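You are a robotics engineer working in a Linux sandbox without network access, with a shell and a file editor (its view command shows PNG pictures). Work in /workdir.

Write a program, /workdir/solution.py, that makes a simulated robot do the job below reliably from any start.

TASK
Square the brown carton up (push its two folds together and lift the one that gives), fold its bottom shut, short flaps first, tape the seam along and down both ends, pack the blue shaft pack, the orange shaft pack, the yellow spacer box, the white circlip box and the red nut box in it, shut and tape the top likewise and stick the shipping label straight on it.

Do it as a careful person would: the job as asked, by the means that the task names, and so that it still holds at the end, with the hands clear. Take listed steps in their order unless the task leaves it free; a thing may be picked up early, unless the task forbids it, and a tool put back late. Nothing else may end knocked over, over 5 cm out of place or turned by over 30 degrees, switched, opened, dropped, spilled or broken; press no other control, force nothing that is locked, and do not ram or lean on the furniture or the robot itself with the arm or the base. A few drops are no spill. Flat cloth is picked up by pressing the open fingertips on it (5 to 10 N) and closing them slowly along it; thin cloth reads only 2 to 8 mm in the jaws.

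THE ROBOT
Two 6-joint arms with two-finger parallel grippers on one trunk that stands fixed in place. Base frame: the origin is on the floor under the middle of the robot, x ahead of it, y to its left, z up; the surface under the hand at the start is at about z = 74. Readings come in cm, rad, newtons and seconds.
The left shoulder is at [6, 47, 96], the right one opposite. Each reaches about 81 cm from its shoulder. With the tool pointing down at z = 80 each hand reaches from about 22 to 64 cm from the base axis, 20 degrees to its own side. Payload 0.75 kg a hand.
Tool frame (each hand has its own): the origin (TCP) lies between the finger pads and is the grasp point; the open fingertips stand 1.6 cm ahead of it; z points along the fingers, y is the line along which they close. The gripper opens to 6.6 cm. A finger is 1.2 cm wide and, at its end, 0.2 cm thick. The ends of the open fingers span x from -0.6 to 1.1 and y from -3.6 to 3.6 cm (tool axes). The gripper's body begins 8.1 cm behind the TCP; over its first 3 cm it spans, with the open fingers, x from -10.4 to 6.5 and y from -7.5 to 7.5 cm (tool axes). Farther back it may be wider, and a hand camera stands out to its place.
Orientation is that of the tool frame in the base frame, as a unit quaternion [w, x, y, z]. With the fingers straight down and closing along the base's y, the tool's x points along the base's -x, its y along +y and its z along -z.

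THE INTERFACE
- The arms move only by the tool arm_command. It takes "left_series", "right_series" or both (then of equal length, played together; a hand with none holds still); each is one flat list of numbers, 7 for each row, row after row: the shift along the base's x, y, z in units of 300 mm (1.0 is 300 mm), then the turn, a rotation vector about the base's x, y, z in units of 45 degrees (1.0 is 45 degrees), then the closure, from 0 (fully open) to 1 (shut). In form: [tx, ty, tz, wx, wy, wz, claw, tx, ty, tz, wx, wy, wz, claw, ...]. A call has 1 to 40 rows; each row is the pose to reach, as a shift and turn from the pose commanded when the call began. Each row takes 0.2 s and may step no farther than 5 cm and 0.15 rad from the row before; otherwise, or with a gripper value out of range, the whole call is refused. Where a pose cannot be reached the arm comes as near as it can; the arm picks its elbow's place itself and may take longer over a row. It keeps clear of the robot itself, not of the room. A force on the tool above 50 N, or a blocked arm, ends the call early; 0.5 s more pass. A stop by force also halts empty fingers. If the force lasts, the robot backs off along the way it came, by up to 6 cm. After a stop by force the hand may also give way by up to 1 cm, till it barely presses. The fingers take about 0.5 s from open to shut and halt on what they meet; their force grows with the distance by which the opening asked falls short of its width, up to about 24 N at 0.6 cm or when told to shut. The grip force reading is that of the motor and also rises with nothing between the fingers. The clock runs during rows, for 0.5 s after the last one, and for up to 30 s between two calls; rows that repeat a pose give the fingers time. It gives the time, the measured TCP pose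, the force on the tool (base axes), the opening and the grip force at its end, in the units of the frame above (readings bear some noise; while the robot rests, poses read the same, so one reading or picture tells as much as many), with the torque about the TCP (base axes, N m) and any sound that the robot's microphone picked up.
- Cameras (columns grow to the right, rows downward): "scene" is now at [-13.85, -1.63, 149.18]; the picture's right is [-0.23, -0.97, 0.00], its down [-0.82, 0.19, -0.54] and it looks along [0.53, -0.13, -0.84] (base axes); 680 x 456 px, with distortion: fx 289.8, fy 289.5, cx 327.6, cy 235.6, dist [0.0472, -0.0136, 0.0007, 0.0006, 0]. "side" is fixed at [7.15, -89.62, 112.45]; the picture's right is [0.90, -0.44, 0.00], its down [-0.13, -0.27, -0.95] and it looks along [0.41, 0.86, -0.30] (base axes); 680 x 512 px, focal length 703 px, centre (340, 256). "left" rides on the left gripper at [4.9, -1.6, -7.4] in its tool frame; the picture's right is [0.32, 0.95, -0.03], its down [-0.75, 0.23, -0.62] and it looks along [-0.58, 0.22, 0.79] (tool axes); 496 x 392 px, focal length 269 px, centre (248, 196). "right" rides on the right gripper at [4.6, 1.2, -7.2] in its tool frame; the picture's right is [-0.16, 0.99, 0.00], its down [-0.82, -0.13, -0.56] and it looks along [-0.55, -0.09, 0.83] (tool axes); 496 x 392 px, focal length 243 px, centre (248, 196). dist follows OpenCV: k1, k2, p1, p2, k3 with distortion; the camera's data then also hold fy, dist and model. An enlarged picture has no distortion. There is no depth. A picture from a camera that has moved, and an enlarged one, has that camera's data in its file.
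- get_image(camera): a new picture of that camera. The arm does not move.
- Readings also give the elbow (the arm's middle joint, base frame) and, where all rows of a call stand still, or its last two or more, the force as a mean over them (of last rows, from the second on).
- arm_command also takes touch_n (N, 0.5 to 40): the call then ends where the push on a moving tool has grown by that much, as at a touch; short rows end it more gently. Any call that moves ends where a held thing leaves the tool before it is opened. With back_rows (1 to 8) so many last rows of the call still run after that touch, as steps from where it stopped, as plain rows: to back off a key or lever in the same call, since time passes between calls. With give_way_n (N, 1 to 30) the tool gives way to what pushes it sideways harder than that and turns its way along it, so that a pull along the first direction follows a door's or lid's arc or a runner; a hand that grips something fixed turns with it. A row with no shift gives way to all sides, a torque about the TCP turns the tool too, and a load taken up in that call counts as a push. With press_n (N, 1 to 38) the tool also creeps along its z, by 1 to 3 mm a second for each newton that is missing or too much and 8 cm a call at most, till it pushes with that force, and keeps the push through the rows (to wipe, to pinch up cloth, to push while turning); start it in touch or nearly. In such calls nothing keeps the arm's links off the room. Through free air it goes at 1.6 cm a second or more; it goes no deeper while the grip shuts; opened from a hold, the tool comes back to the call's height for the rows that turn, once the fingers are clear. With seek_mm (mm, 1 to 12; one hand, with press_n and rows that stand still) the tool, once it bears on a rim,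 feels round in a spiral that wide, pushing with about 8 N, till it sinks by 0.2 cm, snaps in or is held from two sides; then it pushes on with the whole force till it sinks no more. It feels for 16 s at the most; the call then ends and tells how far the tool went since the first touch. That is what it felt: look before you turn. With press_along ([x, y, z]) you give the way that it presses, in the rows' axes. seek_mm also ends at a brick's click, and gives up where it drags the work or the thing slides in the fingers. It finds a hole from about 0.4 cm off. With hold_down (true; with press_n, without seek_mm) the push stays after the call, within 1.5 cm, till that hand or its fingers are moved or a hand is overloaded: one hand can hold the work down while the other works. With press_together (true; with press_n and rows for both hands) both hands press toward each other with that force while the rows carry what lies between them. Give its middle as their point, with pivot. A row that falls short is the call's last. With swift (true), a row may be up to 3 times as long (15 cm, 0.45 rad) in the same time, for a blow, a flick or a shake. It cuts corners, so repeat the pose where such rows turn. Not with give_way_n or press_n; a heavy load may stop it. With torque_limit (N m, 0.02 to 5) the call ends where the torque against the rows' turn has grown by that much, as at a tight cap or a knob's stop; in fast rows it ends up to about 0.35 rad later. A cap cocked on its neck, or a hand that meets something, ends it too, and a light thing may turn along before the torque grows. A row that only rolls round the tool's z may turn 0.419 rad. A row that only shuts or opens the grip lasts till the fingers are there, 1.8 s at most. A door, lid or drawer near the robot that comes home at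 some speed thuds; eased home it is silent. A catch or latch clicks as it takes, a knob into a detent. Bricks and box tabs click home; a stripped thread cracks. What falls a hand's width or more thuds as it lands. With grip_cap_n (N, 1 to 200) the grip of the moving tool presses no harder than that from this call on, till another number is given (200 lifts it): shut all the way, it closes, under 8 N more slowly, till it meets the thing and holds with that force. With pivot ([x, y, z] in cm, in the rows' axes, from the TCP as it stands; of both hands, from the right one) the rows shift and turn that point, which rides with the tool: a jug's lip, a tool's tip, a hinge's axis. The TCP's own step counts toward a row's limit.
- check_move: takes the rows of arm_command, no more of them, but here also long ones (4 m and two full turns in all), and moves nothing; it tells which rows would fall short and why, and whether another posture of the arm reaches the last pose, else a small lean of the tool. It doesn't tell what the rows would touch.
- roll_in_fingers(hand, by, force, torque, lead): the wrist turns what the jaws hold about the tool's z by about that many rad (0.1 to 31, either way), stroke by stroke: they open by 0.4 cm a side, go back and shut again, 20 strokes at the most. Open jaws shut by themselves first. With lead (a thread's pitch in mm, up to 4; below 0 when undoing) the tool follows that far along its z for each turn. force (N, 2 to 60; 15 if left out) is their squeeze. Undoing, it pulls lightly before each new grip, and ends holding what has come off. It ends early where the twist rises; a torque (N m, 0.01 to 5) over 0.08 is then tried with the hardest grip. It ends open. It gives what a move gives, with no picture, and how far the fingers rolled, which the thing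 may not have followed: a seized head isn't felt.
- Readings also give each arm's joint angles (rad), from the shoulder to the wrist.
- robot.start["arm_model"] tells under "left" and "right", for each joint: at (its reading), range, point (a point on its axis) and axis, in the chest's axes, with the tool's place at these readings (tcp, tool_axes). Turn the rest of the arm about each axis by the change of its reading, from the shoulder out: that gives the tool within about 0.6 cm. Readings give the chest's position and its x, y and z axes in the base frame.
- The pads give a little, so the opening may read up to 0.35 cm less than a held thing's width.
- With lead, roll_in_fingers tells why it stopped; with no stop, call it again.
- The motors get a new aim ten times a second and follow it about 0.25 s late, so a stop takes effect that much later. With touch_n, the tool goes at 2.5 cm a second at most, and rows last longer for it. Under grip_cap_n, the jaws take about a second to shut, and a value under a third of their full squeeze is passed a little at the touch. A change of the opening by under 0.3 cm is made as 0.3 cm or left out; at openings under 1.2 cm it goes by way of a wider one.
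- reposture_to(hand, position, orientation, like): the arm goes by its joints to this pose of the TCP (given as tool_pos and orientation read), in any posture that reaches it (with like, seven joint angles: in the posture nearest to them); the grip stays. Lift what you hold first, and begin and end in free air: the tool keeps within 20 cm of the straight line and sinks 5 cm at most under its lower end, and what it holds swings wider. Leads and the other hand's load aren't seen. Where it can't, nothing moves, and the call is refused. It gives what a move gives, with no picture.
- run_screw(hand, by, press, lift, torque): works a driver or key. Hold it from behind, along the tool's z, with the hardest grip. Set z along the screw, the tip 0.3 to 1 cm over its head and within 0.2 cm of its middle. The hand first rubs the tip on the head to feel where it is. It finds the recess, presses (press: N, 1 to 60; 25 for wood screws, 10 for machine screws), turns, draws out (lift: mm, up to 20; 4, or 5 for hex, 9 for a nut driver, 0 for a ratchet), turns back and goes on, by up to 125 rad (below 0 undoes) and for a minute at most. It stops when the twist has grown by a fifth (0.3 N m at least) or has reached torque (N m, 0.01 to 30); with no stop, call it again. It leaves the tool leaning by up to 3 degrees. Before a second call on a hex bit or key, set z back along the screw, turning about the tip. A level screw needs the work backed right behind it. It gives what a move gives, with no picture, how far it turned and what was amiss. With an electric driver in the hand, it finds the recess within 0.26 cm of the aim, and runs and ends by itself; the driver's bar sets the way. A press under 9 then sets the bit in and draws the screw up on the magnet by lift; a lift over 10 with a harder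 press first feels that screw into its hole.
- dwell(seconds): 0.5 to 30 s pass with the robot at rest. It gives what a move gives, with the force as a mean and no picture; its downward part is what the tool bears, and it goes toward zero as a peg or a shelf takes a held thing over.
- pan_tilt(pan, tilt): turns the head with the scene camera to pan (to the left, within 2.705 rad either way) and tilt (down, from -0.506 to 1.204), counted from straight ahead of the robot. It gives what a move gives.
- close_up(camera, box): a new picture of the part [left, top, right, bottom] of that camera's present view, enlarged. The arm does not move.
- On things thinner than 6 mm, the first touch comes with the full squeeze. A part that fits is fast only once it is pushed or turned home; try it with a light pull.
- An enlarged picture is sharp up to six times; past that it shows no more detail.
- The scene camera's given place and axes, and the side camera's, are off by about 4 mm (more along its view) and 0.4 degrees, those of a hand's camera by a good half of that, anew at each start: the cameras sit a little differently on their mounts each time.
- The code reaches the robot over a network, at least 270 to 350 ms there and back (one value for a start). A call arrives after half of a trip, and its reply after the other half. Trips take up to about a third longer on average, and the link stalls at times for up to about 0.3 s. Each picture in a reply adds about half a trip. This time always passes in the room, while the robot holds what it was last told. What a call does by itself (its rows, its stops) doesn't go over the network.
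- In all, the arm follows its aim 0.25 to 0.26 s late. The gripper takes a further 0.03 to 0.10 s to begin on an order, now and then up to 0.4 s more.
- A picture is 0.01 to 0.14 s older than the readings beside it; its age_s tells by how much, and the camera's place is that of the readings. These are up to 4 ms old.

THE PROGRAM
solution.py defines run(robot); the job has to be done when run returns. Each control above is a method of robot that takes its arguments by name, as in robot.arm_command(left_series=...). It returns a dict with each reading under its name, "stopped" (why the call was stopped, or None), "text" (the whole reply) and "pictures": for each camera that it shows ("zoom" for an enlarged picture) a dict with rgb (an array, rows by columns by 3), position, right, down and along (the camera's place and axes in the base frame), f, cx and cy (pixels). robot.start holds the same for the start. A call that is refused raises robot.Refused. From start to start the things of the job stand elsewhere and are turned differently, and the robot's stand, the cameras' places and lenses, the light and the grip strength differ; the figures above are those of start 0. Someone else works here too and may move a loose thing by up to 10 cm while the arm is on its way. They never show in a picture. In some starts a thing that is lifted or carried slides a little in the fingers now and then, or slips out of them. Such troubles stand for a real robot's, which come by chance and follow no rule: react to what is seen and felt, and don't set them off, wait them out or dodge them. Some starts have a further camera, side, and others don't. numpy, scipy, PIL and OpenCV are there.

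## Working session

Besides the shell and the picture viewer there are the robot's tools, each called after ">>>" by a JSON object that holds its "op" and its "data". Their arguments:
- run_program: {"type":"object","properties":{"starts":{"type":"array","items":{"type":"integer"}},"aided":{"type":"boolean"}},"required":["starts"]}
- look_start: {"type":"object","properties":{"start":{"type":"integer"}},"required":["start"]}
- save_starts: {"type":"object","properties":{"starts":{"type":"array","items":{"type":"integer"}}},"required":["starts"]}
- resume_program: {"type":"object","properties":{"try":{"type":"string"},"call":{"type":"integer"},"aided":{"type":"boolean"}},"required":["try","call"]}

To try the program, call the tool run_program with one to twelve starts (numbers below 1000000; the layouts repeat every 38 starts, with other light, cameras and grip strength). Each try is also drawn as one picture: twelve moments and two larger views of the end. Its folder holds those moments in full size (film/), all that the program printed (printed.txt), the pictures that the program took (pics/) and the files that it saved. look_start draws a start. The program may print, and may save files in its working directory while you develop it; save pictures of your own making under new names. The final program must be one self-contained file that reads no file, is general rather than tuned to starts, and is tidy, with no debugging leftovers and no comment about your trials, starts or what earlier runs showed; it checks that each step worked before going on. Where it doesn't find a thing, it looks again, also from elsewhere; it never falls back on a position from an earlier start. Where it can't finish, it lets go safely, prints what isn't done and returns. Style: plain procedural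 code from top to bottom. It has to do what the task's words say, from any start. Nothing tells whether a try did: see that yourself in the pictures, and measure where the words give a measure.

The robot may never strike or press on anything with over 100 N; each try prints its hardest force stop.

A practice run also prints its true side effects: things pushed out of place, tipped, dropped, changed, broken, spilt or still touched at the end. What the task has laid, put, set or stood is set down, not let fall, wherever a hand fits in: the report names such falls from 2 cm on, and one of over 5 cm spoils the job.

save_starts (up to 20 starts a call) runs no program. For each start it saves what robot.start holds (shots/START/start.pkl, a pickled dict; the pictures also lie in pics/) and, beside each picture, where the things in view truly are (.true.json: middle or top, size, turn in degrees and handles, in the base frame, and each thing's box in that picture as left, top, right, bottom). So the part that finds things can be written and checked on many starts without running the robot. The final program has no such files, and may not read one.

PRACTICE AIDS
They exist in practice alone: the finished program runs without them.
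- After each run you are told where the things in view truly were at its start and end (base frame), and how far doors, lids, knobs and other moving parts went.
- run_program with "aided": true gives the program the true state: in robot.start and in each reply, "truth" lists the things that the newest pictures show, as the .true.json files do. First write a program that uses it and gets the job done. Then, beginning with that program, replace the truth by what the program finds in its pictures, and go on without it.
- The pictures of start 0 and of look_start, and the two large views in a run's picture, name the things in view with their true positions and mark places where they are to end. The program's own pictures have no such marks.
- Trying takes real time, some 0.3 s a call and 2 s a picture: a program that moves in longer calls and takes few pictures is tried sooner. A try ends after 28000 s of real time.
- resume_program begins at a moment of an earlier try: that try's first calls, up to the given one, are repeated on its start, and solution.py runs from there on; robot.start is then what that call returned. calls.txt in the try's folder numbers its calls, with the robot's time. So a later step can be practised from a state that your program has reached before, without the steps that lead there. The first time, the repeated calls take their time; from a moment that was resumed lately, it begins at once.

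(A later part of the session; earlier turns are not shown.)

>>> {"op": "run_program", "data": {"starts": [206,208,210,214,215,216,218,4717,31415,271828,500012,987661]}}

```text
start 206: the program ran to its end; ended at 1581 s after 666 calls; force stops 0; side effects: none; picture: runs/136_start206/film.png
truly, at the start (base frame, cm): brown carton middle [39.2, -8.8, 74.1], turned -98.0 degrees; blue shaft pack middle [53.8, -28.6, 75.1], turned 76.0 degrees; brown carton inside top [34.8, -8.2, 82.2], turned -98.0 degrees; orange shaft pack middle [56.3, -2.3, 75.1], turned 97.0 degrees; yellow spacer box middle [40.4, 16.8, 75.7], turned -105.0 degrees; white circlip box middle [30.8, 16.8, 75.7], turned -12.0 degrees; red nut box middle [33.7, 31.6, 75.7], turned 114.0 degrees; shipping label middle [51.5, 27.3, 81.2], turned -106.0 degrees; label feeder middle [53.9, 26.6, 77.4], turned -106.0 degrees; brown carton front bottom flap middle [30.2, -7.5, 74.1], turned to 0.0 degrees (shut 90.0, open 0.0); brown carton left bottom flap middle [31.3, -2.1, 74.7], turned to 0.0 degrees (shut 90.0, open 0.0); brown carton left wall middle [40.0, -3.3, 74.7], turned to 2.0 degrees (shut 90.0, open 0.0); brown carton back bottom flap middle [28.0, -23.4, 75.0], turned to 0.0 degrees (shut 90.0, open 0.0); brown carton back wall middle [37.1, -24.6, 75.0], turned to 178.0 degrees (shut 90.0, open 0.0); brown carton front top flap middle [48.3, -10.0, 74.1], turned to 0.0 degrees (shut 90.0, open 0.0); brown carton left top flap middle [48.6, -4.5, 74.7], turned to 0.0 degrees (shut 90.0, open 0.0)
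truly, at the end (base frame, cm): brown carton middle [42.7, -11.3, 79.1], turned -53.0 degrees; blue shaft pack middle [38.3, -14.5, 76.0], turned -53.0 degrees; brown carton inside top [36.1, -16.3, 74.7], turned -53.0 degrees; orange shaft pack middle [34.0, -17.7, 76.0], turned 127.0 degrees; yellow spacer box middle [31.0, -9.4, 79.4], turned -53.0 degrees; white circlip box middle [41.5, -23.1, 79.4], turned 127.0 degrees; red nut box middle [36.1, -16.4, 79.4], turned 127.0 degrees; shipping label middle [39.3, -13.7, 84.4], turned -142.0 degrees; red tape gun middle [35.6, -54.1, 76.6], turned 59.0 degrees
truly, parts that move: brown carton front bottom flap turns from 90 (shut) to 0 (open) degrees: 0 at the start, 0 to 90.3 on the way, 90 at the end; brown carton left bottom flap turns from 90 (shut) to 0 (open) degrees: 0 at the start, -14.3 to 103.5 on the way, 89.7 at the end; brown carton left wall turns from 90 (shut) to 0 (open) degrees: 2 at the start, 2 to 97.7 on the way, 91.6 at the end; brown carton back bottom flap turns from 90 (shut) to 0 (open) degrees: 0 at the start, -0.1 to 90.3 on the way, 90 at the end; brown carton back wall turns from 90 (shut) to 0 (open) degrees: 178 at the start, 45 to 178 on the way, 88.4 at the end; brown carton front top flap turns from 90 (shut) to 0 (open) degrees: 0 at the start, -9.4 to 90.3 on the way, 90.2 at the end; brown carton left top flap turns from 90 (shut) to 0 (open) degrees: 0 at the start, -15.2 to 102.9 on the way, 89.9 at the end; brown carton back top flap turns from 90 (shut) to 0 (open) degrees: 0 at the start, -9.9 to 90.3 on the way, 90.1 at the end

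start 208: the program ran to its end; ended at 1629 s after 679 calls; force stops 0; side effects: none; picture: runs/136_start208/film.png
truly, at the start (base frame, cm): brown carton middle [45.3, -2.2, 75.3], turned -93.0 degrees; blue shaft pack middle [66.9, 10.7, 76.3], turned 87.0 degrees; brown carton inside top [40.9, -1.9, 83.5], turned -93.0 degrees; orange shaft pack middle [68.2, -20.2, 76.3], turned -88.0 degrees; yellow spacer box middle [34.4, 21.1, 76.7], turned 40.0 degrees; white circlip box middle [42.2, 34.1, 76.7], turned -139.0 degrees; red nut box middle [51.0, 41.7, 76.7], turned -150.0 degrees; shipping label middle [54.0, 30.7, 82.4], turned -102.0 degrees; brown carton front bottom flap middle [36.2, -1.7, 75.3], turned to 0.0 degrees (shut 90.0, open 0.0); brown carton left bottom flap middle [36.9, 3.8, 76.0], turned to 0.0 degrees (shut 90.0, open 0.0); brown carton left wall middle [45.6, 3.3, 76.0], turned to 2.0 degrees (shut 90.0, open 0.0); brown carton back bottom flap middle [35.3, -17.6, 76.2], turned to 0.0 degrees (shut 90.0, open 0.0); brown carton back wall middle [44.4, -18.1, 76.2], turned to 178.0 degrees (shut 90.0, open 0.0); brown carton front top flap middle [54.4, -2.7, 75.3], turned to 0.0 degrees (shut 90.0, open 0.0); brown carton left top flap middle [54.3, 2.9, 76.0], turned to 0.0 degrees (shut 90.0, open 0.0); brown carton back top flap middle [53.6, -18.6, 76.2], turned to 0.0 degrees (shut 90.0, open 0.0)
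truly, at the end (base frame, cm): brown carton middle [45.5, -12.1, 80.4], turned -52.0 degrees; blue shaft pack middle [36.8, -18.9, 77.2], turned 128.0 degrees; brown carton inside top [39.1, -17.1, 75.9], turned -52.0 degrees; orange shaft pack middle [41.1, -15.4, 77.2], turned -51.0 degrees; yellow spacer box middle [44.5, -23.9, 80.4], turned 128.0 degrees; white circlip box middle [33.8, -10.5, 80.4], turned 128.0 degrees; red nut box middle [39.0, -17.2, 80.4], turned -52.0 degrees; shipping label middle [42.0, -14.7, 85.6], turned -142.0 degrees
truly, parts that move: brown carton front bottom flap turns from 90 (shut) to 0 (open) degrees: 0 at the start, -0.6 to 90.3 on the way, 90 at the end; brown carton left bottom flap turns from 90 (shut) to 0 (open) degrees: 0 at the start, -14.4 to 101.6 on the way, 89.7 at the end; brown carton left wall turns from 90 (shut) to 0 (open) degrees: 2 at the start, 2 to 99.2 on the way, 91.2 at the end; brown carton back bottom flap turns from 90 (shut) to 0 (open) degrees: 0 at the start, -0.9 to 90.3 on the way, 90 at the end; brown carton back wall turns from 90 (shut) to 0 (open) degrees: 178 at the start, 45 to 178 on the way, 88.8 at the end; brown carton front top flap turns from 90 (shut) to 0 (open) degrees: 0 at the start, -9.8 to 90.3 on the way, 90.2 at the end; brown carton left top flap turns from 90 (shut) to 0 (open) degrees: 0 at the start, -14.9 to 100.9 on the way, 89.9 at the end; brown carton back top flap turns from 90 (shut) to 0 (open) degrees: 0 at the start, -9.9 to 90.3 on the way, 90.1 at the end

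start 210: the program ran to its end; ended at 1775 s after 711 calls; force stops 0; side effects: none; picture: runs/136_start210/film.png
truly, at the start (base frame, cm): brown carton middle [44.3, -0.7, 74.1], turned -92.0 degrees; blue shaft pack middle [64.3, -24.6, 75.1], turned -84.0 degrees; brown carton inside top [39.8, -0.5, 82.2], turned -92.0 degrees; orange shaft pack middle [63.7, 7.4, 75.1], turned -90.0 degrees; yellow spacer box middle [42.9, 37.6, 75.4], turned 138.0 degrees; white circlip box middle [30.3, 18.5, 75.4], turned 103.0 degrees; red nut box middle [43.8, 28.4, 75.4], turned 12.0 degrees; shipping label middle [54.1, 31.2, 81.2], turned -89.0 degrees; brown carton left bottom flap middle [35.8, 5.2, 74.7], turned to 0.0 degrees (shut 90.0, open 0.0); label feeder middle [56.7, 31.2, 77.4], turned -89.0 degrees; brown carton left wall middle [44.5, 4.8, 74.7], turned to 2.0 degrees (shut 90.0, open 0.0); brown carton front bottom flap middle [35.2, -0.3, 74.1], turned to 0.0 degrees (shut 90.0, open 0.0); brown carton back bottom flap middle [34.6, -16.3, 75.0], turned to 0.0 degrees (shut 90.0, open 0.0); brown carton back wall middle [43.7, -16.6, 75.0], turned to 178.0 degrees (shut 90.0, open 0.0); brown carton left top flap middle [53.2, 4.5, 74.7], turned to 0.0 degrees (shut 90.0, open 0.0); brown carton front top flap middle [53.4, -1.0, 74.1], turned to 0.0 degrees (shut 90.0, open 0.0)
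truly, at the end (base frame, cm): brown carton middle [45.1, -12.2, 79.1], turned -52.0 degrees; blue shaft pack middle [36.3, -18.8, 76.0], turned 127.0 degrees; brown carton inside top [38.6, -17.2, 74.7], turned -52.0 degrees; orange shaft pack middle [40.4, -15.2, 76.0], turned -52.0 degrees; yellow spacer box middle [43.9, -23.8, 79.2], turned 128.0 degrees; white circlip box middle [33.4, -10.5, 79.2], turned -52.0 degrees; red nut box middle [38.8, -17.4, 79.2], turned 128.0 degrees; shipping label middle [41.7, -14.9, 84.4], turned -142.0 degrees
truly, parts that move: brown carton left bottom flap turns from 90 (shut) to 0 (open) degrees: 0 at the start, -14.4 to 104.5 on the way, 89.7 at the end; brown carton left wall turns from 90 (shut) to 0 (open) degrees: 2 at the start, 2 to 99.2 on the way, 91.8 at the end; brown carton front bottom flap turns from 90 (shut) to 0 (open) degrees: 0 at the start, -0.1 to 90.3 on the way, 90 at the end; brown carton back bottom flap turns from 90 (shut) to 0 (open) degrees: 0 at the start, -0.4 to 90.3 on the way, 90 at the end; brown carton back wall turns from 90 (shut) to 0 (open) degrees: 178 at the start, 45 to 178 on the way, 88.2 at the end; brown carton left top flap turns from 90 (shut) to 0 (open) degrees: 0 at the start, -15.1 to 103.8 on the way, 89.9 at the end; brown carton front top flap turns from 90 (shut) to 0 (open) degrees: 0 at the start, -10.3 to 90.3 on the way, 90.2 at the end; brown carton back top flap turns from 90 (shut) to 0 (open) degrees: 0 at the start, -9.3 to 90.3 on the way, 90.1 at the end

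start 214: the program ran to its end; ended at 1747 s after 718 calls; force stops 0; side effects: none; picture: runs/136_start214/film.png
truly, at the start (base frame, cm): brown carton middle [36.4, -19.2, 74.4], turned -114.0 degrees; blue shaft pack middle [60.4, -13.1, 75.4], turned -114.0 degrees; brown carton inside top [32.3, -17.4, 82.5], turned -114.0 degrees; orange shaft pack middle [56.2, -41.7, 75.4], turned 79.0 degrees; yellow spacer box middle [48.9, 0.3, 76.1], turned -44.0 degrees; white circlip box middle [45.9, 14.1, 76.0], turned 115.0 degrees; red nut box middle [35.3, 10.8, 76.0], turned 37.0 degrees; shipping label middle [60.3, 12.0, 81.5], turned -109.0 degrees; brown carton back top flap middle [38.3, -37.5, 75.3], turned to 0.0 degrees (shut 90.0, open 0.0); brown carton front top flap middle [44.8, -22.9, 74.4], turned to 0.0 degrees (shut 90.0, open 0.0); brown carton left top flap middle [46.6, -17.7, 75.0], turned to 0.0 degrees (shut 90.0, open 0.0); brown carton back wall middle [30.0, -33.9, 75.3], turned to 178.0 degrees (shut 90.0, open 0.0); brown carton left wall middle [38.6, -14.2, 75.0], turned to 2.0 degrees (shut 90.0, open 0.0); brown carton left bottom flap middle [30.6, -10.7, 75.0], turned to 0.0 degrees (shut 90.0, open 0.0); brown carton back bottom flap middle [21.6, -30.2, 75.3], turned to 0.0 degrees (shut 90.0, open 0.0); leaflet middle [77.3, -25.7, 87.2], turned -97.0 degrees
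truly, at the end (base frame, cm): brown carton middle [43.6, -12.0, 79.4], turned -51.0 degrees; blue shaft pack middle [39.6, -15.0, 76.3], turned -53.0 degrees; brown carton inside top [37.3, -17.1, 75.0], turned -51.0 degrees; orange shaft pack middle [35.2, -18.5, 76.3], turned -51.0 degrees; yellow spacer box middle [37.2, -17.3, 79.7], turned -49.0 degrees; white circlip box middle [32.0, -10.4, 79.7], turned 129.0 degrees; red nut box middle [42.6, -24.1, 79.7], turned -51.0 degrees; shipping label middle [40.0, -14.7, 84.7], turned -141.0 degrees; red tape gun middle [43.3, -65.3, 76.9], turned 5.0 degrees
truly, parts that move: brown carton back top flap turns from 90 (shut) to 0 (open) degrees: 0 at the start, -9.9 to 90.3 on the way, 90.1 at the end; brown carton front top flap turns from 90 (shut) to 0 (open) degrees: 0 at the start, -8.9 to 90.3 on the way, 90.2 at the end; brown carton left top flap turns from 90 (shut) to 0 (open) degrees: 0 at the start, -14.9 to 102.9 on the way, 89.9 at the end; brown carton back wall turns from 90 (shut) to 0 (open) degrees: 178 at the start, 45 to 178 on the way, 87.9 at the end; brown carton left wall turns from 90 (shut) to 0 (open) degrees: 2 at the start, 2 to 99.4 on the way, 92.1 at the end; brown carton left bottom flap turns from 90 (shut) to 0 (open) degrees: 0 at the start, -14.6 to 101.9 on the way, 89.7 at the end; brown carton back bottom flap turns from 90 (shut) to 0 (open) degrees: 0 at the start, -0.2 to 90.3 on the way, 90 at the end; brown carton front bottom flap turns from 90 (shut) to 0 (open) degrees: 0 at the start, 0 to 90.3 on the way, 90 at the end

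start 215: the program ran to its end; ended at 2005 s after 794 calls; force stops 0; side effects: ct shafts orange broken; picture: runs/136_start215/film.png
truly, at the start (base frame, cm): brown carton middle [41.4, -7.2, 75.1], turned -65.0 degrees; blue shaft pack middle [70.2, -19.2, 76.2], turned 103.0 degrees; brown carton inside top [37.4, -9.1, 83.3], turned -65.0 degrees; orange shaft pack middle [64.6, 9.0, 76.2], turned 129.0 degrees; yellow spacer box middle [33.1, 22.7, 76.8], turned -73.0 degrees; white circlip box middle [47.1, 17.5, 76.8], turned -128.0 degrees; red nut box middle [45.2, 27.7, 76.8], turned -94.0 degrees; shipping label middle [58.1, 30.2, 82.3], turned -57.0 degrees; brown carton front bottom flap middle [33.1, -11.0, 75.1], turned to 0.0 degrees (shut 90.0, open 0.0); brown carton left bottom flap middle [31.2, -5.9, 75.8], turned to 0.0 degrees (shut 90.0, open 0.0); brown carton left wall middle [39.1, -2.2, 75.8], turned to 2.0 degrees (shut 90.0, open 0.0); brown carton back bottom flap middle [39.9, -25.5, 76.1], turned to 0.0 degrees (shut 90.0, open 0.0); brown carton back wall middle [48.2, -21.7, 76.1], turned to 178.0 degrees (shut 90.0, open 0.0); brown carton left top flap middle [47.0, 1.5, 75.8], turned to 0.0 degrees (shut 90.0, open 0.0); brown carton front top flap middle [49.7, -3.3, 75.1], turned to 0.0 degrees (shut 90.0, open 0.0); brown carton right bottom flap middle [42.5, -30.4, 75.4], turned to -0.0 degrees (shut 90.0, open 0.0)
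truly, at the end (base frame, cm): brown carton middle [44.8, -12.0, 80.2], turned -52.0 degrees; blue shaft pack middle [35.9, -18.7, 77.1], turned 128.0 degrees; brown carton inside top [38.4, -17.0, 75.7], turned -52.0 degrees; orange shaft pack middle [40.3, -15.3, 77.1], turned 127.0 degrees; yellow spacer box middle [43.8, -23.7, 80.5], turned -52.0 degrees; white circlip box middle [33.0, -10.2, 80.5], turned -52.0 degrees; red nut box middle [38.3, -17.2, 80.5], turned 128.0 degrees; shipping label middle [41.3, -14.5, 85.5], turned -140.0 degrees
truly, parts that move: brown carton front bottom flap turns from 90 (shut) to 0 (open) degrees: 0 at the start, -0.7 to 90.3 on the way, 90 at the end; brown carton left bottom flap turns from 90 (shut) to 0 (open) degrees: 0 at the start, -15.1 to 101.1 on the way, 89.7 at the end; brown carton left wall turns from 90 (shut) to 0 (open) degrees: 2 at the start, 2 to 98.5 on the way, 91.5 at the end; brown carton back bottom flap turns from 90 (shut) to 0 (open) degrees: 0 at the start, -0.7 to 90.3 on the way, 90 at the end; brown carton back wall turns from 90 (shut) to 0 (open) degrees: 178 at the start, 45 to 178 on the way, 88.5 at the end; brown carton left top flap turns from 90 (shut) to 0 (open) degrees: 0 at the start, -15.7 to 101.7 on the way, 89.9 at the end; brown carton front top flap turns from 90 (shut) to 0 (open) degrees: 0 at the start, -8.2 to 90.3 on the way, 90.2 at the end; brown carton right bottom flap turns from 90 (shut) to 0 (open) degrees: -0 at the start, -10.7 to 108.2 on the way, 89.7 at the end

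start 216: the program ran to its end; ended at 1888 s after 778 calls; force stops 0; side effects: none; picture: runs/136_start216/film.png
truly, at the start (base frame, cm): brown carton middle [39.4, -7.4, 74.7], turned -94.0 degrees; blue shaft pack middle [66.0, -14.9, 75.8], turned 107.0 degrees; brown carton inside top [35.0, -7.1, 82.9], turned -94.0 degrees; orange shaft pack middle [66.0, 17.5, 75.8], turned 0.0 degrees; yellow spacer box middle [42.8, 18.3, 76.4], turned -54.0 degrees; white circlip box middle [48.0, 26.4, 76.4], turned 93.0 degrees; red nut box middle [32.9, 30.2, 76.4], turned 121.0 degrees; shipping label middle [58.0, 26.8, 81.9], turned -82.0 degrees; brown carton front bottom flap middle [30.3, -6.8, 74.7], turned to 0.0 degrees (shut 90.0, open 0.0); brown carton left bottom flap middle [31.1, -1.3, 75.4], turned to 0.0 degrees (shut 90.0, open 0.0); label feeder middle [60.5, 27.2, 78.1], turned -82.0 degrees; brown carton left wall middle [39.8, -1.9, 75.4], turned to 2.0 degrees (shut 90.0, open 0.0); brown carton back bottom flap middle [29.3, -22.7, 75.7], turned to 0.0 degrees (shut 90.0, open 0.0); brown carton back wall middle [38.4, -23.3, 75.7], turned to 178.0 degrees (shut 90.0, open 0.0); brown carton left top flap middle [48.5, -2.4, 75.4], turned to 0.0 degrees (shut 90.0, open 0.0); brown carton front top flap middle [48.5, -8.0, 74.7], turned to 0.0 degrees (shut 90.0, open 0.0)
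truly, at the end (base frame, cm): brown carton middle [44.7, -11.9, 79.8], turned -52.0 degrees; blue shaft pack middle [35.8, -18.2, 76.7], turned 128.0 degrees; brown carton inside top [38.2, -16.9, 75.3], turned -52.0 degrees; orange shaft pack middle [40.0, -15.1, 76.7], turned -53.0 degrees; yellow spacer box middle [43.5, -23.5, 80.1], turned 129.0 degrees; white circlip box middle [33.0, -10.0, 80.1], turned 129.0 degrees; red nut box middle [38.2, -16.9, 80.1], turned -52.0 degrees; shipping label middle [41.3, -14.4, 85.0], turned -141.0 degrees
truly, parts that move: brown carton front bottom flap turns from 90 (shut) to 0 (open) degrees: 0 at the start, 0 to 90.3 on the way, 90 at the end; brown carton left bottom flap turns from 90 (shut) to 0 (open) degrees: 0 at the start, -16.3 to 103.9 on the way, 89.7 at the end; brown carton left wall turns from 90 (shut) to 0 (open) degrees: 2 at the start, 2 to 99.5 on the way, 91.9 at the end; brown carton back bottom flap turns from 90 (shut) to 0 (open) degrees: 0 at the start, 0 to 90.3 on the way, 90 at the end; brown carton back wall turns from 90 (shut) to 0 (open) degrees: 178 at the start, 45 to 178 on the way, 88.1 at the end; brown carton left top flap turns from 90 (shut) to 0 (open) degrees: 0 at the start, -15.2 to 103.6 on the way, 89.9 at the end; brown carton front top flap turns from 90 (shut) to 0 (open) degrees: 0 at the start, -10.3 to 90.3 on the way, 90.2 at the end; brown carton right bottom flap turns from 90 (shut) to 0 (open) degrees: -0 at the start, -10.2 to 108.9 on the way, 89.7 at the end
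Trouble in making room: stopped in row 5 (left hand): the held thing left the tool; the commanded pose is now the measured one.
Trouble in packing the white circlip box: stopped in row 5 (left hand): the held thing left the tool; the commanded pose is now the measured one.

start 218: the program ran to its end; ended at 1680 s after 697 calls; force stops 0; side effects: none; picture: runs/136_start218/film.png
truly, at the start (base frame, cm): brown carton middle [41.9, 2.9, 74.5], turned -89.0 degrees; blue shaft pack middle [59.1, 10.3, 75.5], turned 95.0 degrees; brown carton inside top [37.5, 2.8, 82.6], turned -89.0 degrees; orange shaft pack middle [62.3, -17.7, 75.5], turned -96.0 degrees; yellow spacer box middle [39.1, 34.8, 75.9], turned 21.0 degrees; white circlip box middle [30.5, 29.1, 75.9], turned 78.0 degrees; red nut box middle [47.6, 24.7, 75.9], turned -15.0 degrees; shipping label middle [50.9, 36.1, 81.6], turned -89.0 degrees; label feeder middle [53.5, 36.1, 77.8], turned -89.0 degrees; brown carton left wall middle [41.8, 8.4, 75.1], turned to 2.0 degrees (shut 90.0, open 0.0); brown carton left bottom flap middle [33.1, 8.2, 75.1], turned to 0.0 degrees (shut 90.0, open 0.0); brown carton back bottom flap middle [33.2, -13.3, 75.4], turned to 0.0 degrees (shut 90.0, open 0.0); brown carton front bottom flap middle [32.8, 2.7, 74.5], turned to 0.0 degrees (shut 90.0, open 0.0); brown carton left top flap middle [50.6, 8.6, 75.1], turned to 0.0 degrees (shut 90.0, open 0.0); brown carton back wall middle [42.3, -13.1, 75.4], turned to 178.0 degrees (shut 90.0, open 0.0); brown carton right bottom flap middle [33.7, -18.8, 74.7], turned to -0.0 degrees (shut 90.0, open 0.0)
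truly, at the end (base frame, cm): brown carton middle [44.0, -12.0, 79.5], turned -52.0 degrees; blue shaft pack middle [39.6, -15.1, 76.4], turned 128.0 degrees; brown carton inside top [37.5, -17.0, 75.1], turned -52.0 degrees; orange shaft pack middle [35.4, -18.5, 76.4], turned -52.0 degrees; yellow spacer box middle [42.7, -23.6, 79.6], turned -52.0 degrees; white circlip box middle [32.3, -10.2, 79.6], turned -52.0 degrees; red nut box middle [37.5, -17.0, 79.6], turned 128.0 degrees; shipping label middle [40.5, -14.5, 84.8], turned -141.0 degrees; red tape gun middle [47.3, -44.1, 77.0], turned -25.0 degrees
truly, parts that move: brown carton left wall turns from 90 (shut) to 0 (open) degrees: 2 at the start, 2 to 98.6 on the way, 91.5 at the end; brown carton left bottom flap turns from 90 (shut) to 0 (open) degrees: 0 at the start, -14.3 to 102.3 on the way, 89.7 at the end; brown carton back bottom flap turns from 90 (shut) to 0 (open) degrees: 0 at the start, -1.5 to 90.3 on the way, 90 at the end; brown carton front bottom flap turns from 90 (shut) to 0 (open) degrees: 0 at the start, -1.5 to 90.3 on the way, 90 at the end; brown carton left top flap turns from 90 (shut) to 0 (open) degrees: 0 at the start, -15.6 to 103.5 on the way, 89.9 at the end; brown carton back wall turns from 90 (shut) to 0 (open) degrees: 178 at the start, 45 to 178 on the way, 88.5 at the end; brown carton right bottom flap turns from 90 (shut) to 0 (open) degrees: -0 at the start, -10.3 to 107.4 on the way, 89.7 at the end; brown carton right wall turns from 90 (shut) to 0 (open) degrees: 2 at the start, 2 to 135 on the way, 91.5 at the end
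Trouble in packing the yellow spacer box: stopped in row 6 (left hand): the held thing left the tool; the commanded pose is now the measured one.

start 4717: the program ran to its end; ended at 1716 s after 702 calls; force stops 0; side effects: none; picture: runs/136_start4717/film.png
truly, at the start (base frame, cm): brown carton middle [43.5, 1.7, 73.4], turned -77.0 degrees; blue shaft pack middle [67.6, -13.6, 74.4], turned -75.0 degrees; brown carton inside top [39.2, 0.7, 81.6], turned -77.0 degrees; orange shaft pack middle [61.4, 11.9, 74.4], turned -75.0 degrees; yellow spacer box middle [25.7, 23.6, 74.9], turned -79.0 degrees; white circlip box middle [37.3, 21.7, 74.9], turned 106.0 degrees; red nut box middle [48.7, 23.3, 74.9], turned -151.0 degrees; shipping label middle [45.2, 36.1, 80.5], turned -77.0 degrees; brown carton left bottom flap middle [33.7, 5.0, 74.1], turned to 0.0 degrees (shut 90.0, open 0.0); brown carton front bottom flap middle [34.6, -0.4, 73.4], turned to 0.0 degrees (shut 90.0, open 0.0); label feeder middle [47.8, 36.7, 76.8], turned -77.0 degrees; brown carton left wall middle [42.2, 7.1, 74.1], turned to 2.0 degrees (shut 90.0, open 0.0); brown carton back bottom flap middle [38.4, -16.0, 74.3], turned to 0.0 degrees (shut 90.0, open 0.0); brown carton left top flap middle [50.7, 9.1, 74.1], turned to 0.0 degrees (shut 90.0, open 0.0); brown carton back wall middle [47.2, -13.8, 74.3], turned to 178.0 degrees (shut 90.0, open 0.0); brown carton right bottom flap middle [40.0, -21.2, 73.7], turned to -0.0 degrees (shut 90.0, open 0.0)
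truly, at the end (base frame, cm): brown carton middle [44.3, -12.2, 78.4], turned -52.0 degrees; blue shaft pack middle [40.2, -15.2, 75.3], turned -49.0 degrees; brown carton inside top [37.9, -17.2, 74.0], turned -52.0 degrees; orange shaft pack middle [35.6, -18.6, 75.3], turned -52.0 degrees; yellow spacer box middle [32.8, -10.4, 78.7], turned 127.0 degrees; white circlip box middle [37.8, -17.5, 78.7], turned -52.0 degrees; red nut box middle [42.9, -24.1, 78.7], turned 127.0 degrees; shipping label middle [40.7, -14.9, 83.7], turned -142.0 degrees
truly, parts that move: brown carton left bottom flap turns from 90 (shut) to 0 (open) degrees: 0 at the start, -14.2 to 104.1 on the way, 89.7 at the end; brown carton front bottom flap turns from 90 (shut) to 0 (open) degrees: 0 at the start, -0.9 to 90.3 on the way, 90 at the end; brown carton left wall turns from 90 (shut) to 0 (open) degrees: 2 at the start, 2 to 100.3 on the way, 91.6 at the end; brown carton back bottom flap turns from 90 (shut) to 0 (open) degrees: 0 at the start, -1.5 to 90.3 on the way, 90 at the end; brown carton left top flap turns from 90 (shut) to 0 (open) degrees: 0 at the start, -15.4 to 104.2 on the way, 89.9 at the end; brown carton back wall turns from 90 (shut) to 0 (open) degrees: 178 at the start, 45 to 178 on the way, 88.4 at the end; brown carton right bottom flap turns from 90 (shut) to 0 (open) degrees: -0 at the start, -10.3 to 110.1 on the way, 89.7 at the end; brown carton front top flap turns from 90 (shut) to 0 (open) degrees: 0 at the start, -10.2 to 90.3 on the way, 90.2 at the end

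start 31415: the program ran to its end; ended at 1669 s after 675 calls; force stops 0; side effects: ct shafts orange broken; picture: runs/136_start31415/film.png
truly, at the start (base frame, cm): brown carton middle [37.6, -14.5, 73.9], turned -91.0 degrees; blue shaft pack middle [59.6, -3.9, 75.0], turned -72.0 degrees; brown carton inside top [33.1, -14.4, 82.1], turned -91.0 degrees; orange shaft pack middle [58.2, -29.7, 75.0], turned -89.0 degrees; yellow spacer box middle [46.3, 10.0, 75.3], turned 172.0 degrees; white circlip box middle [46.1, 19.9, 75.3], turned -110.0 degrees; red nut box middle [31.6, 7.2, 75.5], turned -167.0 degrees; shipping label middle [63.0, 15.8, 81.1], turned -91.0 degrees; brown carton left wall middle [37.7, -9.0, 74.6], turned to 2.0 degrees (shut 90.0, open 0.0); brown carton front bottom flap middle [28.4, -14.3, 73.9], turned to 0.0 degrees (shut 90.0, open 0.0); brown carton front top flap middle [46.7, -14.7, 73.9], turned to 0.0 degrees (shut 90.0, open 0.0); brown carton left bottom flap middle [28.9, -8.8, 74.6], turned to 0.0 degrees (shut 90.0, open 0.0); brown carton left top flap middle [46.4, -9.2, 74.6], turned to 0.0 degrees (shut 90.0, open 0.0); brown carton back wall middle [37.2, -30.5, 74.9], turned to 178.0 degrees (shut 90.0, open 0.0); brown carton back bottom flap middle [28.1, -30.3, 74.9], turned to 0.0 degrees (shut 90.0, open 0.0); brown carton back top flap middle [46.3, -30.7, 74.9], turned to 0.0 degrees (shut 90.0, open 0.0)
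truly, at the end (base frame, cm): brown carton middle [43.9, -12.4, 79.0], turned -52.0 degrees; blue shaft pack middle [39.3, -15.8, 75.9], turned -52.0 degrees; brown carton inside top [37.5, -17.3, 74.5], turned -52.0 degrees; orange shaft pack middle [35.3, -18.9, 75.9], turned 126.0 degrees; yellow spacer box middle [42.8, -24.2, 79.1], turned -52.0 degrees; white circlip box middle [32.4, -10.6, 79.1], turned 127.0 degrees; red nut box middle [37.6, -17.5, 79.1], turned 127.0 degrees; shipping label middle [40.6, -14.8, 84.3], turned -141.0 degrees; red tape gun middle [46.1, -59.8, 76.5], turned 62.0 degrees
truly, parts that move: brown carton left wall turns from 90 (shut) to 0 (open) degrees: 2 at the start, 2 to 98.5 on the way, 90.9 at the end; brown carton front bottom flap turns from 90 (shut) to 0 (open) degrees: 0 at the start, 0 to 90.3 on the way, 90 at the end; brown carton front top flap turns from 90 (shut) to 0 (open) degrees: 0 at the start, -9.5 to 90.3 on the way, 90.2 at the end; brown carton left bottom flap turns from 90 (shut) to 0 (open) degrees: 0 at the start, -14.4 to 104.7 on the way, 89.7 at the end; brown carton left top flap turns from 90 (shut) to 0 (open) degrees: 0 at the start, -15.3 to 103.5 on the way, 89.9 at the end; brown carton back wall turns from 90 (shut) to 0 (open) degrees: 178 at the start, 45 to 178 on the way, 89.1 at the end; brown carton back bottom flap turns from 90 (shut) to 0 (open) degrees: 0 at the start, -0.2 to 90.3 on the way, 90 at the end; brown carton back top flap turns from 90 (shut) to 0 (open) degrees: 0 at the start, -9.8 to 90.3 on the way, 90.1 at the end

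start 271828: the program ran to its end; ended at 1506 s after 617 calls; force stops 0; side effects: ct shafts orange broken; picture: runs/136_start271828/film.png
truly, at the start (base frame, cm): brown carton middle [45.3, -5.0, 73.4], turned -94.0 degrees; blue shaft pack middle [61.6, 8.1, 74.4], turned -77.0 degrees; brown carton inside top [40.8, -4.7, 81.6], turned -94.0 degrees; orange shaft pack middle [65.4, -22.2, 74.4], turned -82.0 degrees; yellow spacer box middle [42.4, 28.3, 75.0], turned -28.0 degrees; white circlip box middle [39.8, 38.7, 75.0], turned -16.0 degrees; red nut box middle [29.1, 29.7, 75.0], turned 133.0 degrees; shipping label middle [63.6, 29.4, 80.5], turned -68.0 degrees; brown carton front bottom flap middle [36.1, -4.4, 73.4], turned to 0.0 degrees (shut 90.0, open 0.0); brown carton back bottom flap middle [35.1, -20.3, 74.3], turned to 0.0 degrees (shut 90.0, open 0.0); brown carton left bottom flap middle [36.9, 1.1, 74.1], turned to 0.0 degrees (shut 90.0, open 0.0); brown carton back wall middle [44.2, -20.9, 74.3], turned to 178.0 degrees (shut 90.0, open 0.0); brown carton left wall middle [45.6, 0.5, 74.1], turned to 2.0 degrees (shut 90.0, open 0.0); label feeder middle [66.0, 30.4, 76.8], turned -68.0 degrees; brown carton right bottom flap middle [35.2, -25.9, 73.7], turned to -0.0 degrees (shut 90.0, open 0.0); brown carton right wall middle [43.9, -26.5, 73.7], turned to 2.0 degrees (shut 90.0, open 0.0)
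truly, at the end (base frame, cm): brown carton middle [44.0, -12.0, 78.4], turned -53.0 degrees; blue shaft pack middle [35.0, -18.3, 75.3], turned -55.0 degrees; brown carton inside top [37.4, -16.9, 74.0], turned -53.0 degrees; orange shaft pack middle [39.2, -15.4, 75.3], turned -55.0 degrees; yellow spacer box middle [42.8, -23.5, 78.7], turned -53.0 degrees; white circlip box middle [32.2, -10.0, 78.7], turned -54.0 degrees; red nut box middle [37.4, -16.9, 78.7], turned 127.0 degrees; shipping label middle [40.2, -14.5, 83.7], turned -142.0 degrees
truly, parts that move: brown carton front bottom flap turns from 90 (shut) to 0 (open) degrees: 0 at the start, -0.3 to 90.3 on the way, 90 at the end; brown carton back bottom flap turns from 90 (shut) to 0 (open) degrees: 0 at the start, -0.5 to 90.3 on the way, 90 at the end; brown carton left bottom flap turns from 90 (shut) to 0 (open) degrees: 0 at the start, -13.3 to 101.7 on the way, 89.7 at the end; brown carton back wall turns from 90 (shut) to 0 (open) degrees: 178 at the start, 45 to 178 on the way, 88.2 at the end; brown carton left wall turns from 90 (shut) to 0 (open) degrees: 2 at the start, 2 to 106.6 on the way, 91.8 at the end; brown carton right bottom flap turns from 90 (shut) to 0 (open) degrees: -0 at the start, -9.9 to 108.7 on the way, 89.7 at the end; brown carton right wall turns from 90 (shut) to 0 (open) degrees: 2 at the start, 2 to 135 on the way, 91.8 at the end; brown carton front top flap turns from 90 (shut) to 0 (open) degrees: 0 at the start, -9.7 to 90.3 on the way, 90.2 at the end

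start 500012: the program ran to its end; ended at 1678 s after 677 calls; force stops 0; side effects: none; picture: runs/136_start500012/film.png
truly, at the start (base frame, cm): brown carton middle [38.7, -18.4, 74.7], turned -90.0 degrees; blue shaft pack middle [63.4, -12.0, 75.7], turned -98.0 degrees; brown carton inside top [34.2, -18.4, 82.8], turned -90.0 degrees; orange shaft pack middle [62.7, -39.9, 75.7], turned -109.0 degrees; yellow spacer box middle [43.5, 11.8, 76.3], turned 3.0 degrees; white circlip box middle [45.2, 21.9, 76.3], turned -88.0 degrees; red nut box middle [33.9, 12.0, 76.3], turned 27.0 degrees; shipping label middle [58.5, 13.9, 81.8], turned -70.0 degrees; brown carton back wall middle [38.6, -34.4, 75.6], turned to 178.0 degrees (shut 90.0, open 0.0); brown carton back top flap middle [47.7, -34.5, 75.6], turned to 0.0 degrees (shut 90.0, open 0.0); brown carton front top flap middle [47.8, -18.5, 74.7], turned to 0.0 degrees (shut 90.0, open 0.0); brown carton back bottom flap middle [29.4, -34.4, 75.6], turned to 0.0 degrees (shut 90.0, open 0.0); brown carton left wall middle [38.7, -12.9, 75.3], turned to 2.0 degrees (shut 90.0, open 0.0); brown carton front bottom flap middle [29.5, -18.4, 74.7], turned to 0.0 degrees (shut 90.0, open 0.0); brown carton right wall middle [38.6, -39.9, 74.9], turned to 2.0 degrees (shut 90.0, open 0.0); brown carton left top flap middle [47.4, -13.0, 75.3], turned to 0.0 degrees (shut 90.0, open 0.0)
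truly, at the end (base frame, cm): brown carton middle [44.5, -11.3, 79.7], turned -53.0 degrees; blue shaft pack middle [40.6, -14.1, 76.6], turned -53.0 degrees; brown carton inside top [38.0, -16.2, 75.3], turned -53.0 degrees; orange shaft pack middle [35.8, -17.7, 76.6], turned 127.0 degrees; yellow spacer box middle [32.9, -9.3, 80.0], turned 127.0 degrees; white circlip box middle [38.1, -16.1, 80.0], turned -53.0 degrees; red nut box middle [43.3, -23.3, 80.0], turned -53.0 degrees; shipping label middle [40.8, -13.4, 85.0], turned -141.0 degrees
truly, parts that move: brown carton back wall turns from 90 (shut) to 0 (open) degrees: 178 at the start, 45 to 178 on the way, 88.1 at the end; brown carton back top flap turns from 90 (shut) to 0 (open) degrees: 0 at the start, -9.5 to 90.3 on the way, 90.1 at the end; brown carton front top flap turns from 90 (shut) to 0 (open) degrees: 0 at the start, -8.9 to 90.3 on the way, 90.2 at the end; brown carton back bottom flap turns from 90 (shut) to 0 (open) degrees: 0 at the start, 0 to 90.3 on the way, 90 at the end; brown carton left wall turns from 90 (shut) to 0 (open) degrees: 2 at the start, 2 to 98.8 on the way, 91.9 at the end; brown carton front bottom flap turns from 90 (shut) to 0 (open) degrees: 0 at the start, 0 to 90.3 on the way, 90 at the end; brown carton right wall turns from 90 (shut) to 0 (open) degrees: 2 at the start, 2 to 135 on the way, 91.9 at the end; brown carton left top flap turns from 90 (shut) to 0 (open) degrees: 0 at the start, -15.2 to 102.7 on the way, 89.9 at the end

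start 987661: the program ran to its end; ended at 1554 s after 662 calls; force stops 0; side effects: none; picture: runs/136_start987661/film.png
truly, at the start (base frame, cm): brown carton middle [44.3, -4.4, 75.3], turned -93.0 degrees; blue shaft pack middle [66.6, -18.9, 76.3], turned 105.0 degrees; brown carton inside top [39.9, -4.1, 83.4], turned -93.0 degrees; orange shaft pack middle [64.2, 7.1, 76.3], turned 109.0 degrees; yellow spacer box middle [43.3, 18.3, 76.8], turned 49.0 degrees; white circlip box middle [54.3, 20.8, 76.8], turned -101.0 degrees; red nut box middle [32.0, 27.3, 76.8], turned -105.0 degrees; shipping label middle [67.1, 27.7, 82.4], turned -81.0 degrees; brown carton back bottom flap middle [34.4, -19.9, 76.2], turned to 0.0 degrees (shut 90.0, open 0.0); brown carton front bottom flap middle [35.2, -3.9, 75.3], turned to 0.0 degrees (shut 90.0, open 0.0); brown carton back wall middle [43.6, -20.3, 76.2], turned to 178.0 degrees (shut 90.0, open 0.0); brown carton left bottom flap middle [35.8, 1.6, 75.9], turned to 0.0 degrees (shut 90.0, open 0.0); brown carton left wall middle [44.6, 1.1, 75.9], turned to 2.0 degrees (shut 90.0, open 0.0); brown carton back top flap middle [52.7, -20.8, 76.2], turned to 0.0 degrees (shut 90.0, open 0.0); brown carton front top flap middle [53.4, -4.8, 75.3], turned to 0.0 degrees (shut 90.0, open 0.0); brown carton left top flap middle [53.3, 0.7, 75.9], turned to 0.0 degrees (shut 90.0, open 0.0)
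truly, at the end (base frame, cm): brown carton middle [45.8, -11.8, 80.3], turned -52.0 degrees; blue shaft pack middle [36.5, -18.3, 77.2], turned 125.0 degrees; brown carton inside top [39.3, -16.8, 75.9], turned -52.0 degrees; orange shaft pack middle [40.9, -14.8, 77.2], turned 127.0 degrees; yellow spacer box middle [44.7, -23.3, 80.5], turned -52.0 degrees; white circlip box middle [34.1, -9.9, 80.5], turned 127.0 degrees; red nut box middle [39.4, -16.5, 80.5], turned 128.0 degrees; shipping label middle [42.3, -14.2, 85.6], turned -141.0 degrees
truly, parts that move: brown carton back bottom flap turns from 90 (shut) to 0 (open) degrees: 0 at the start, 0 to 90.3 on the way, 90 at the end; brown carton front bottom flap turns from 90 (shut) to 0 (open) degrees: 0 at the start, 0 to 90.3 on the way, 90 at the end; brown carton back wall turns from 90 (shut) to 0 (open) degrees: 178 at the start, 45 to 178 on the way, 88 at the end; brown carton left bottom flap turns from 90 (shut) to 0 (open) degrees: 0 at the start, -15.1 to 103.2 on the way, 89.7 at the end; brown carton left wall turns from 90 (shut) to 0 (open) degrees: 2 at the start, 2 to 98.9 on the way, 92 at the end; brown carton back top flap turns from 90 (shut) to 0 (open) degrees: 0 at the start, -9.7 to 90.3 on the way, 90.1 at the end; brown carton front top flap turns from 90 (shut) to 0 (open) degrees: 0 at the start, -9.9 to 90.3 on the way, 90.2 at the end; brown carton left top flap turns from 90 (shut) to 0 (open) degrees: 0 at the start, -15.2 to 104.2 on the way, 90 at the end
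```

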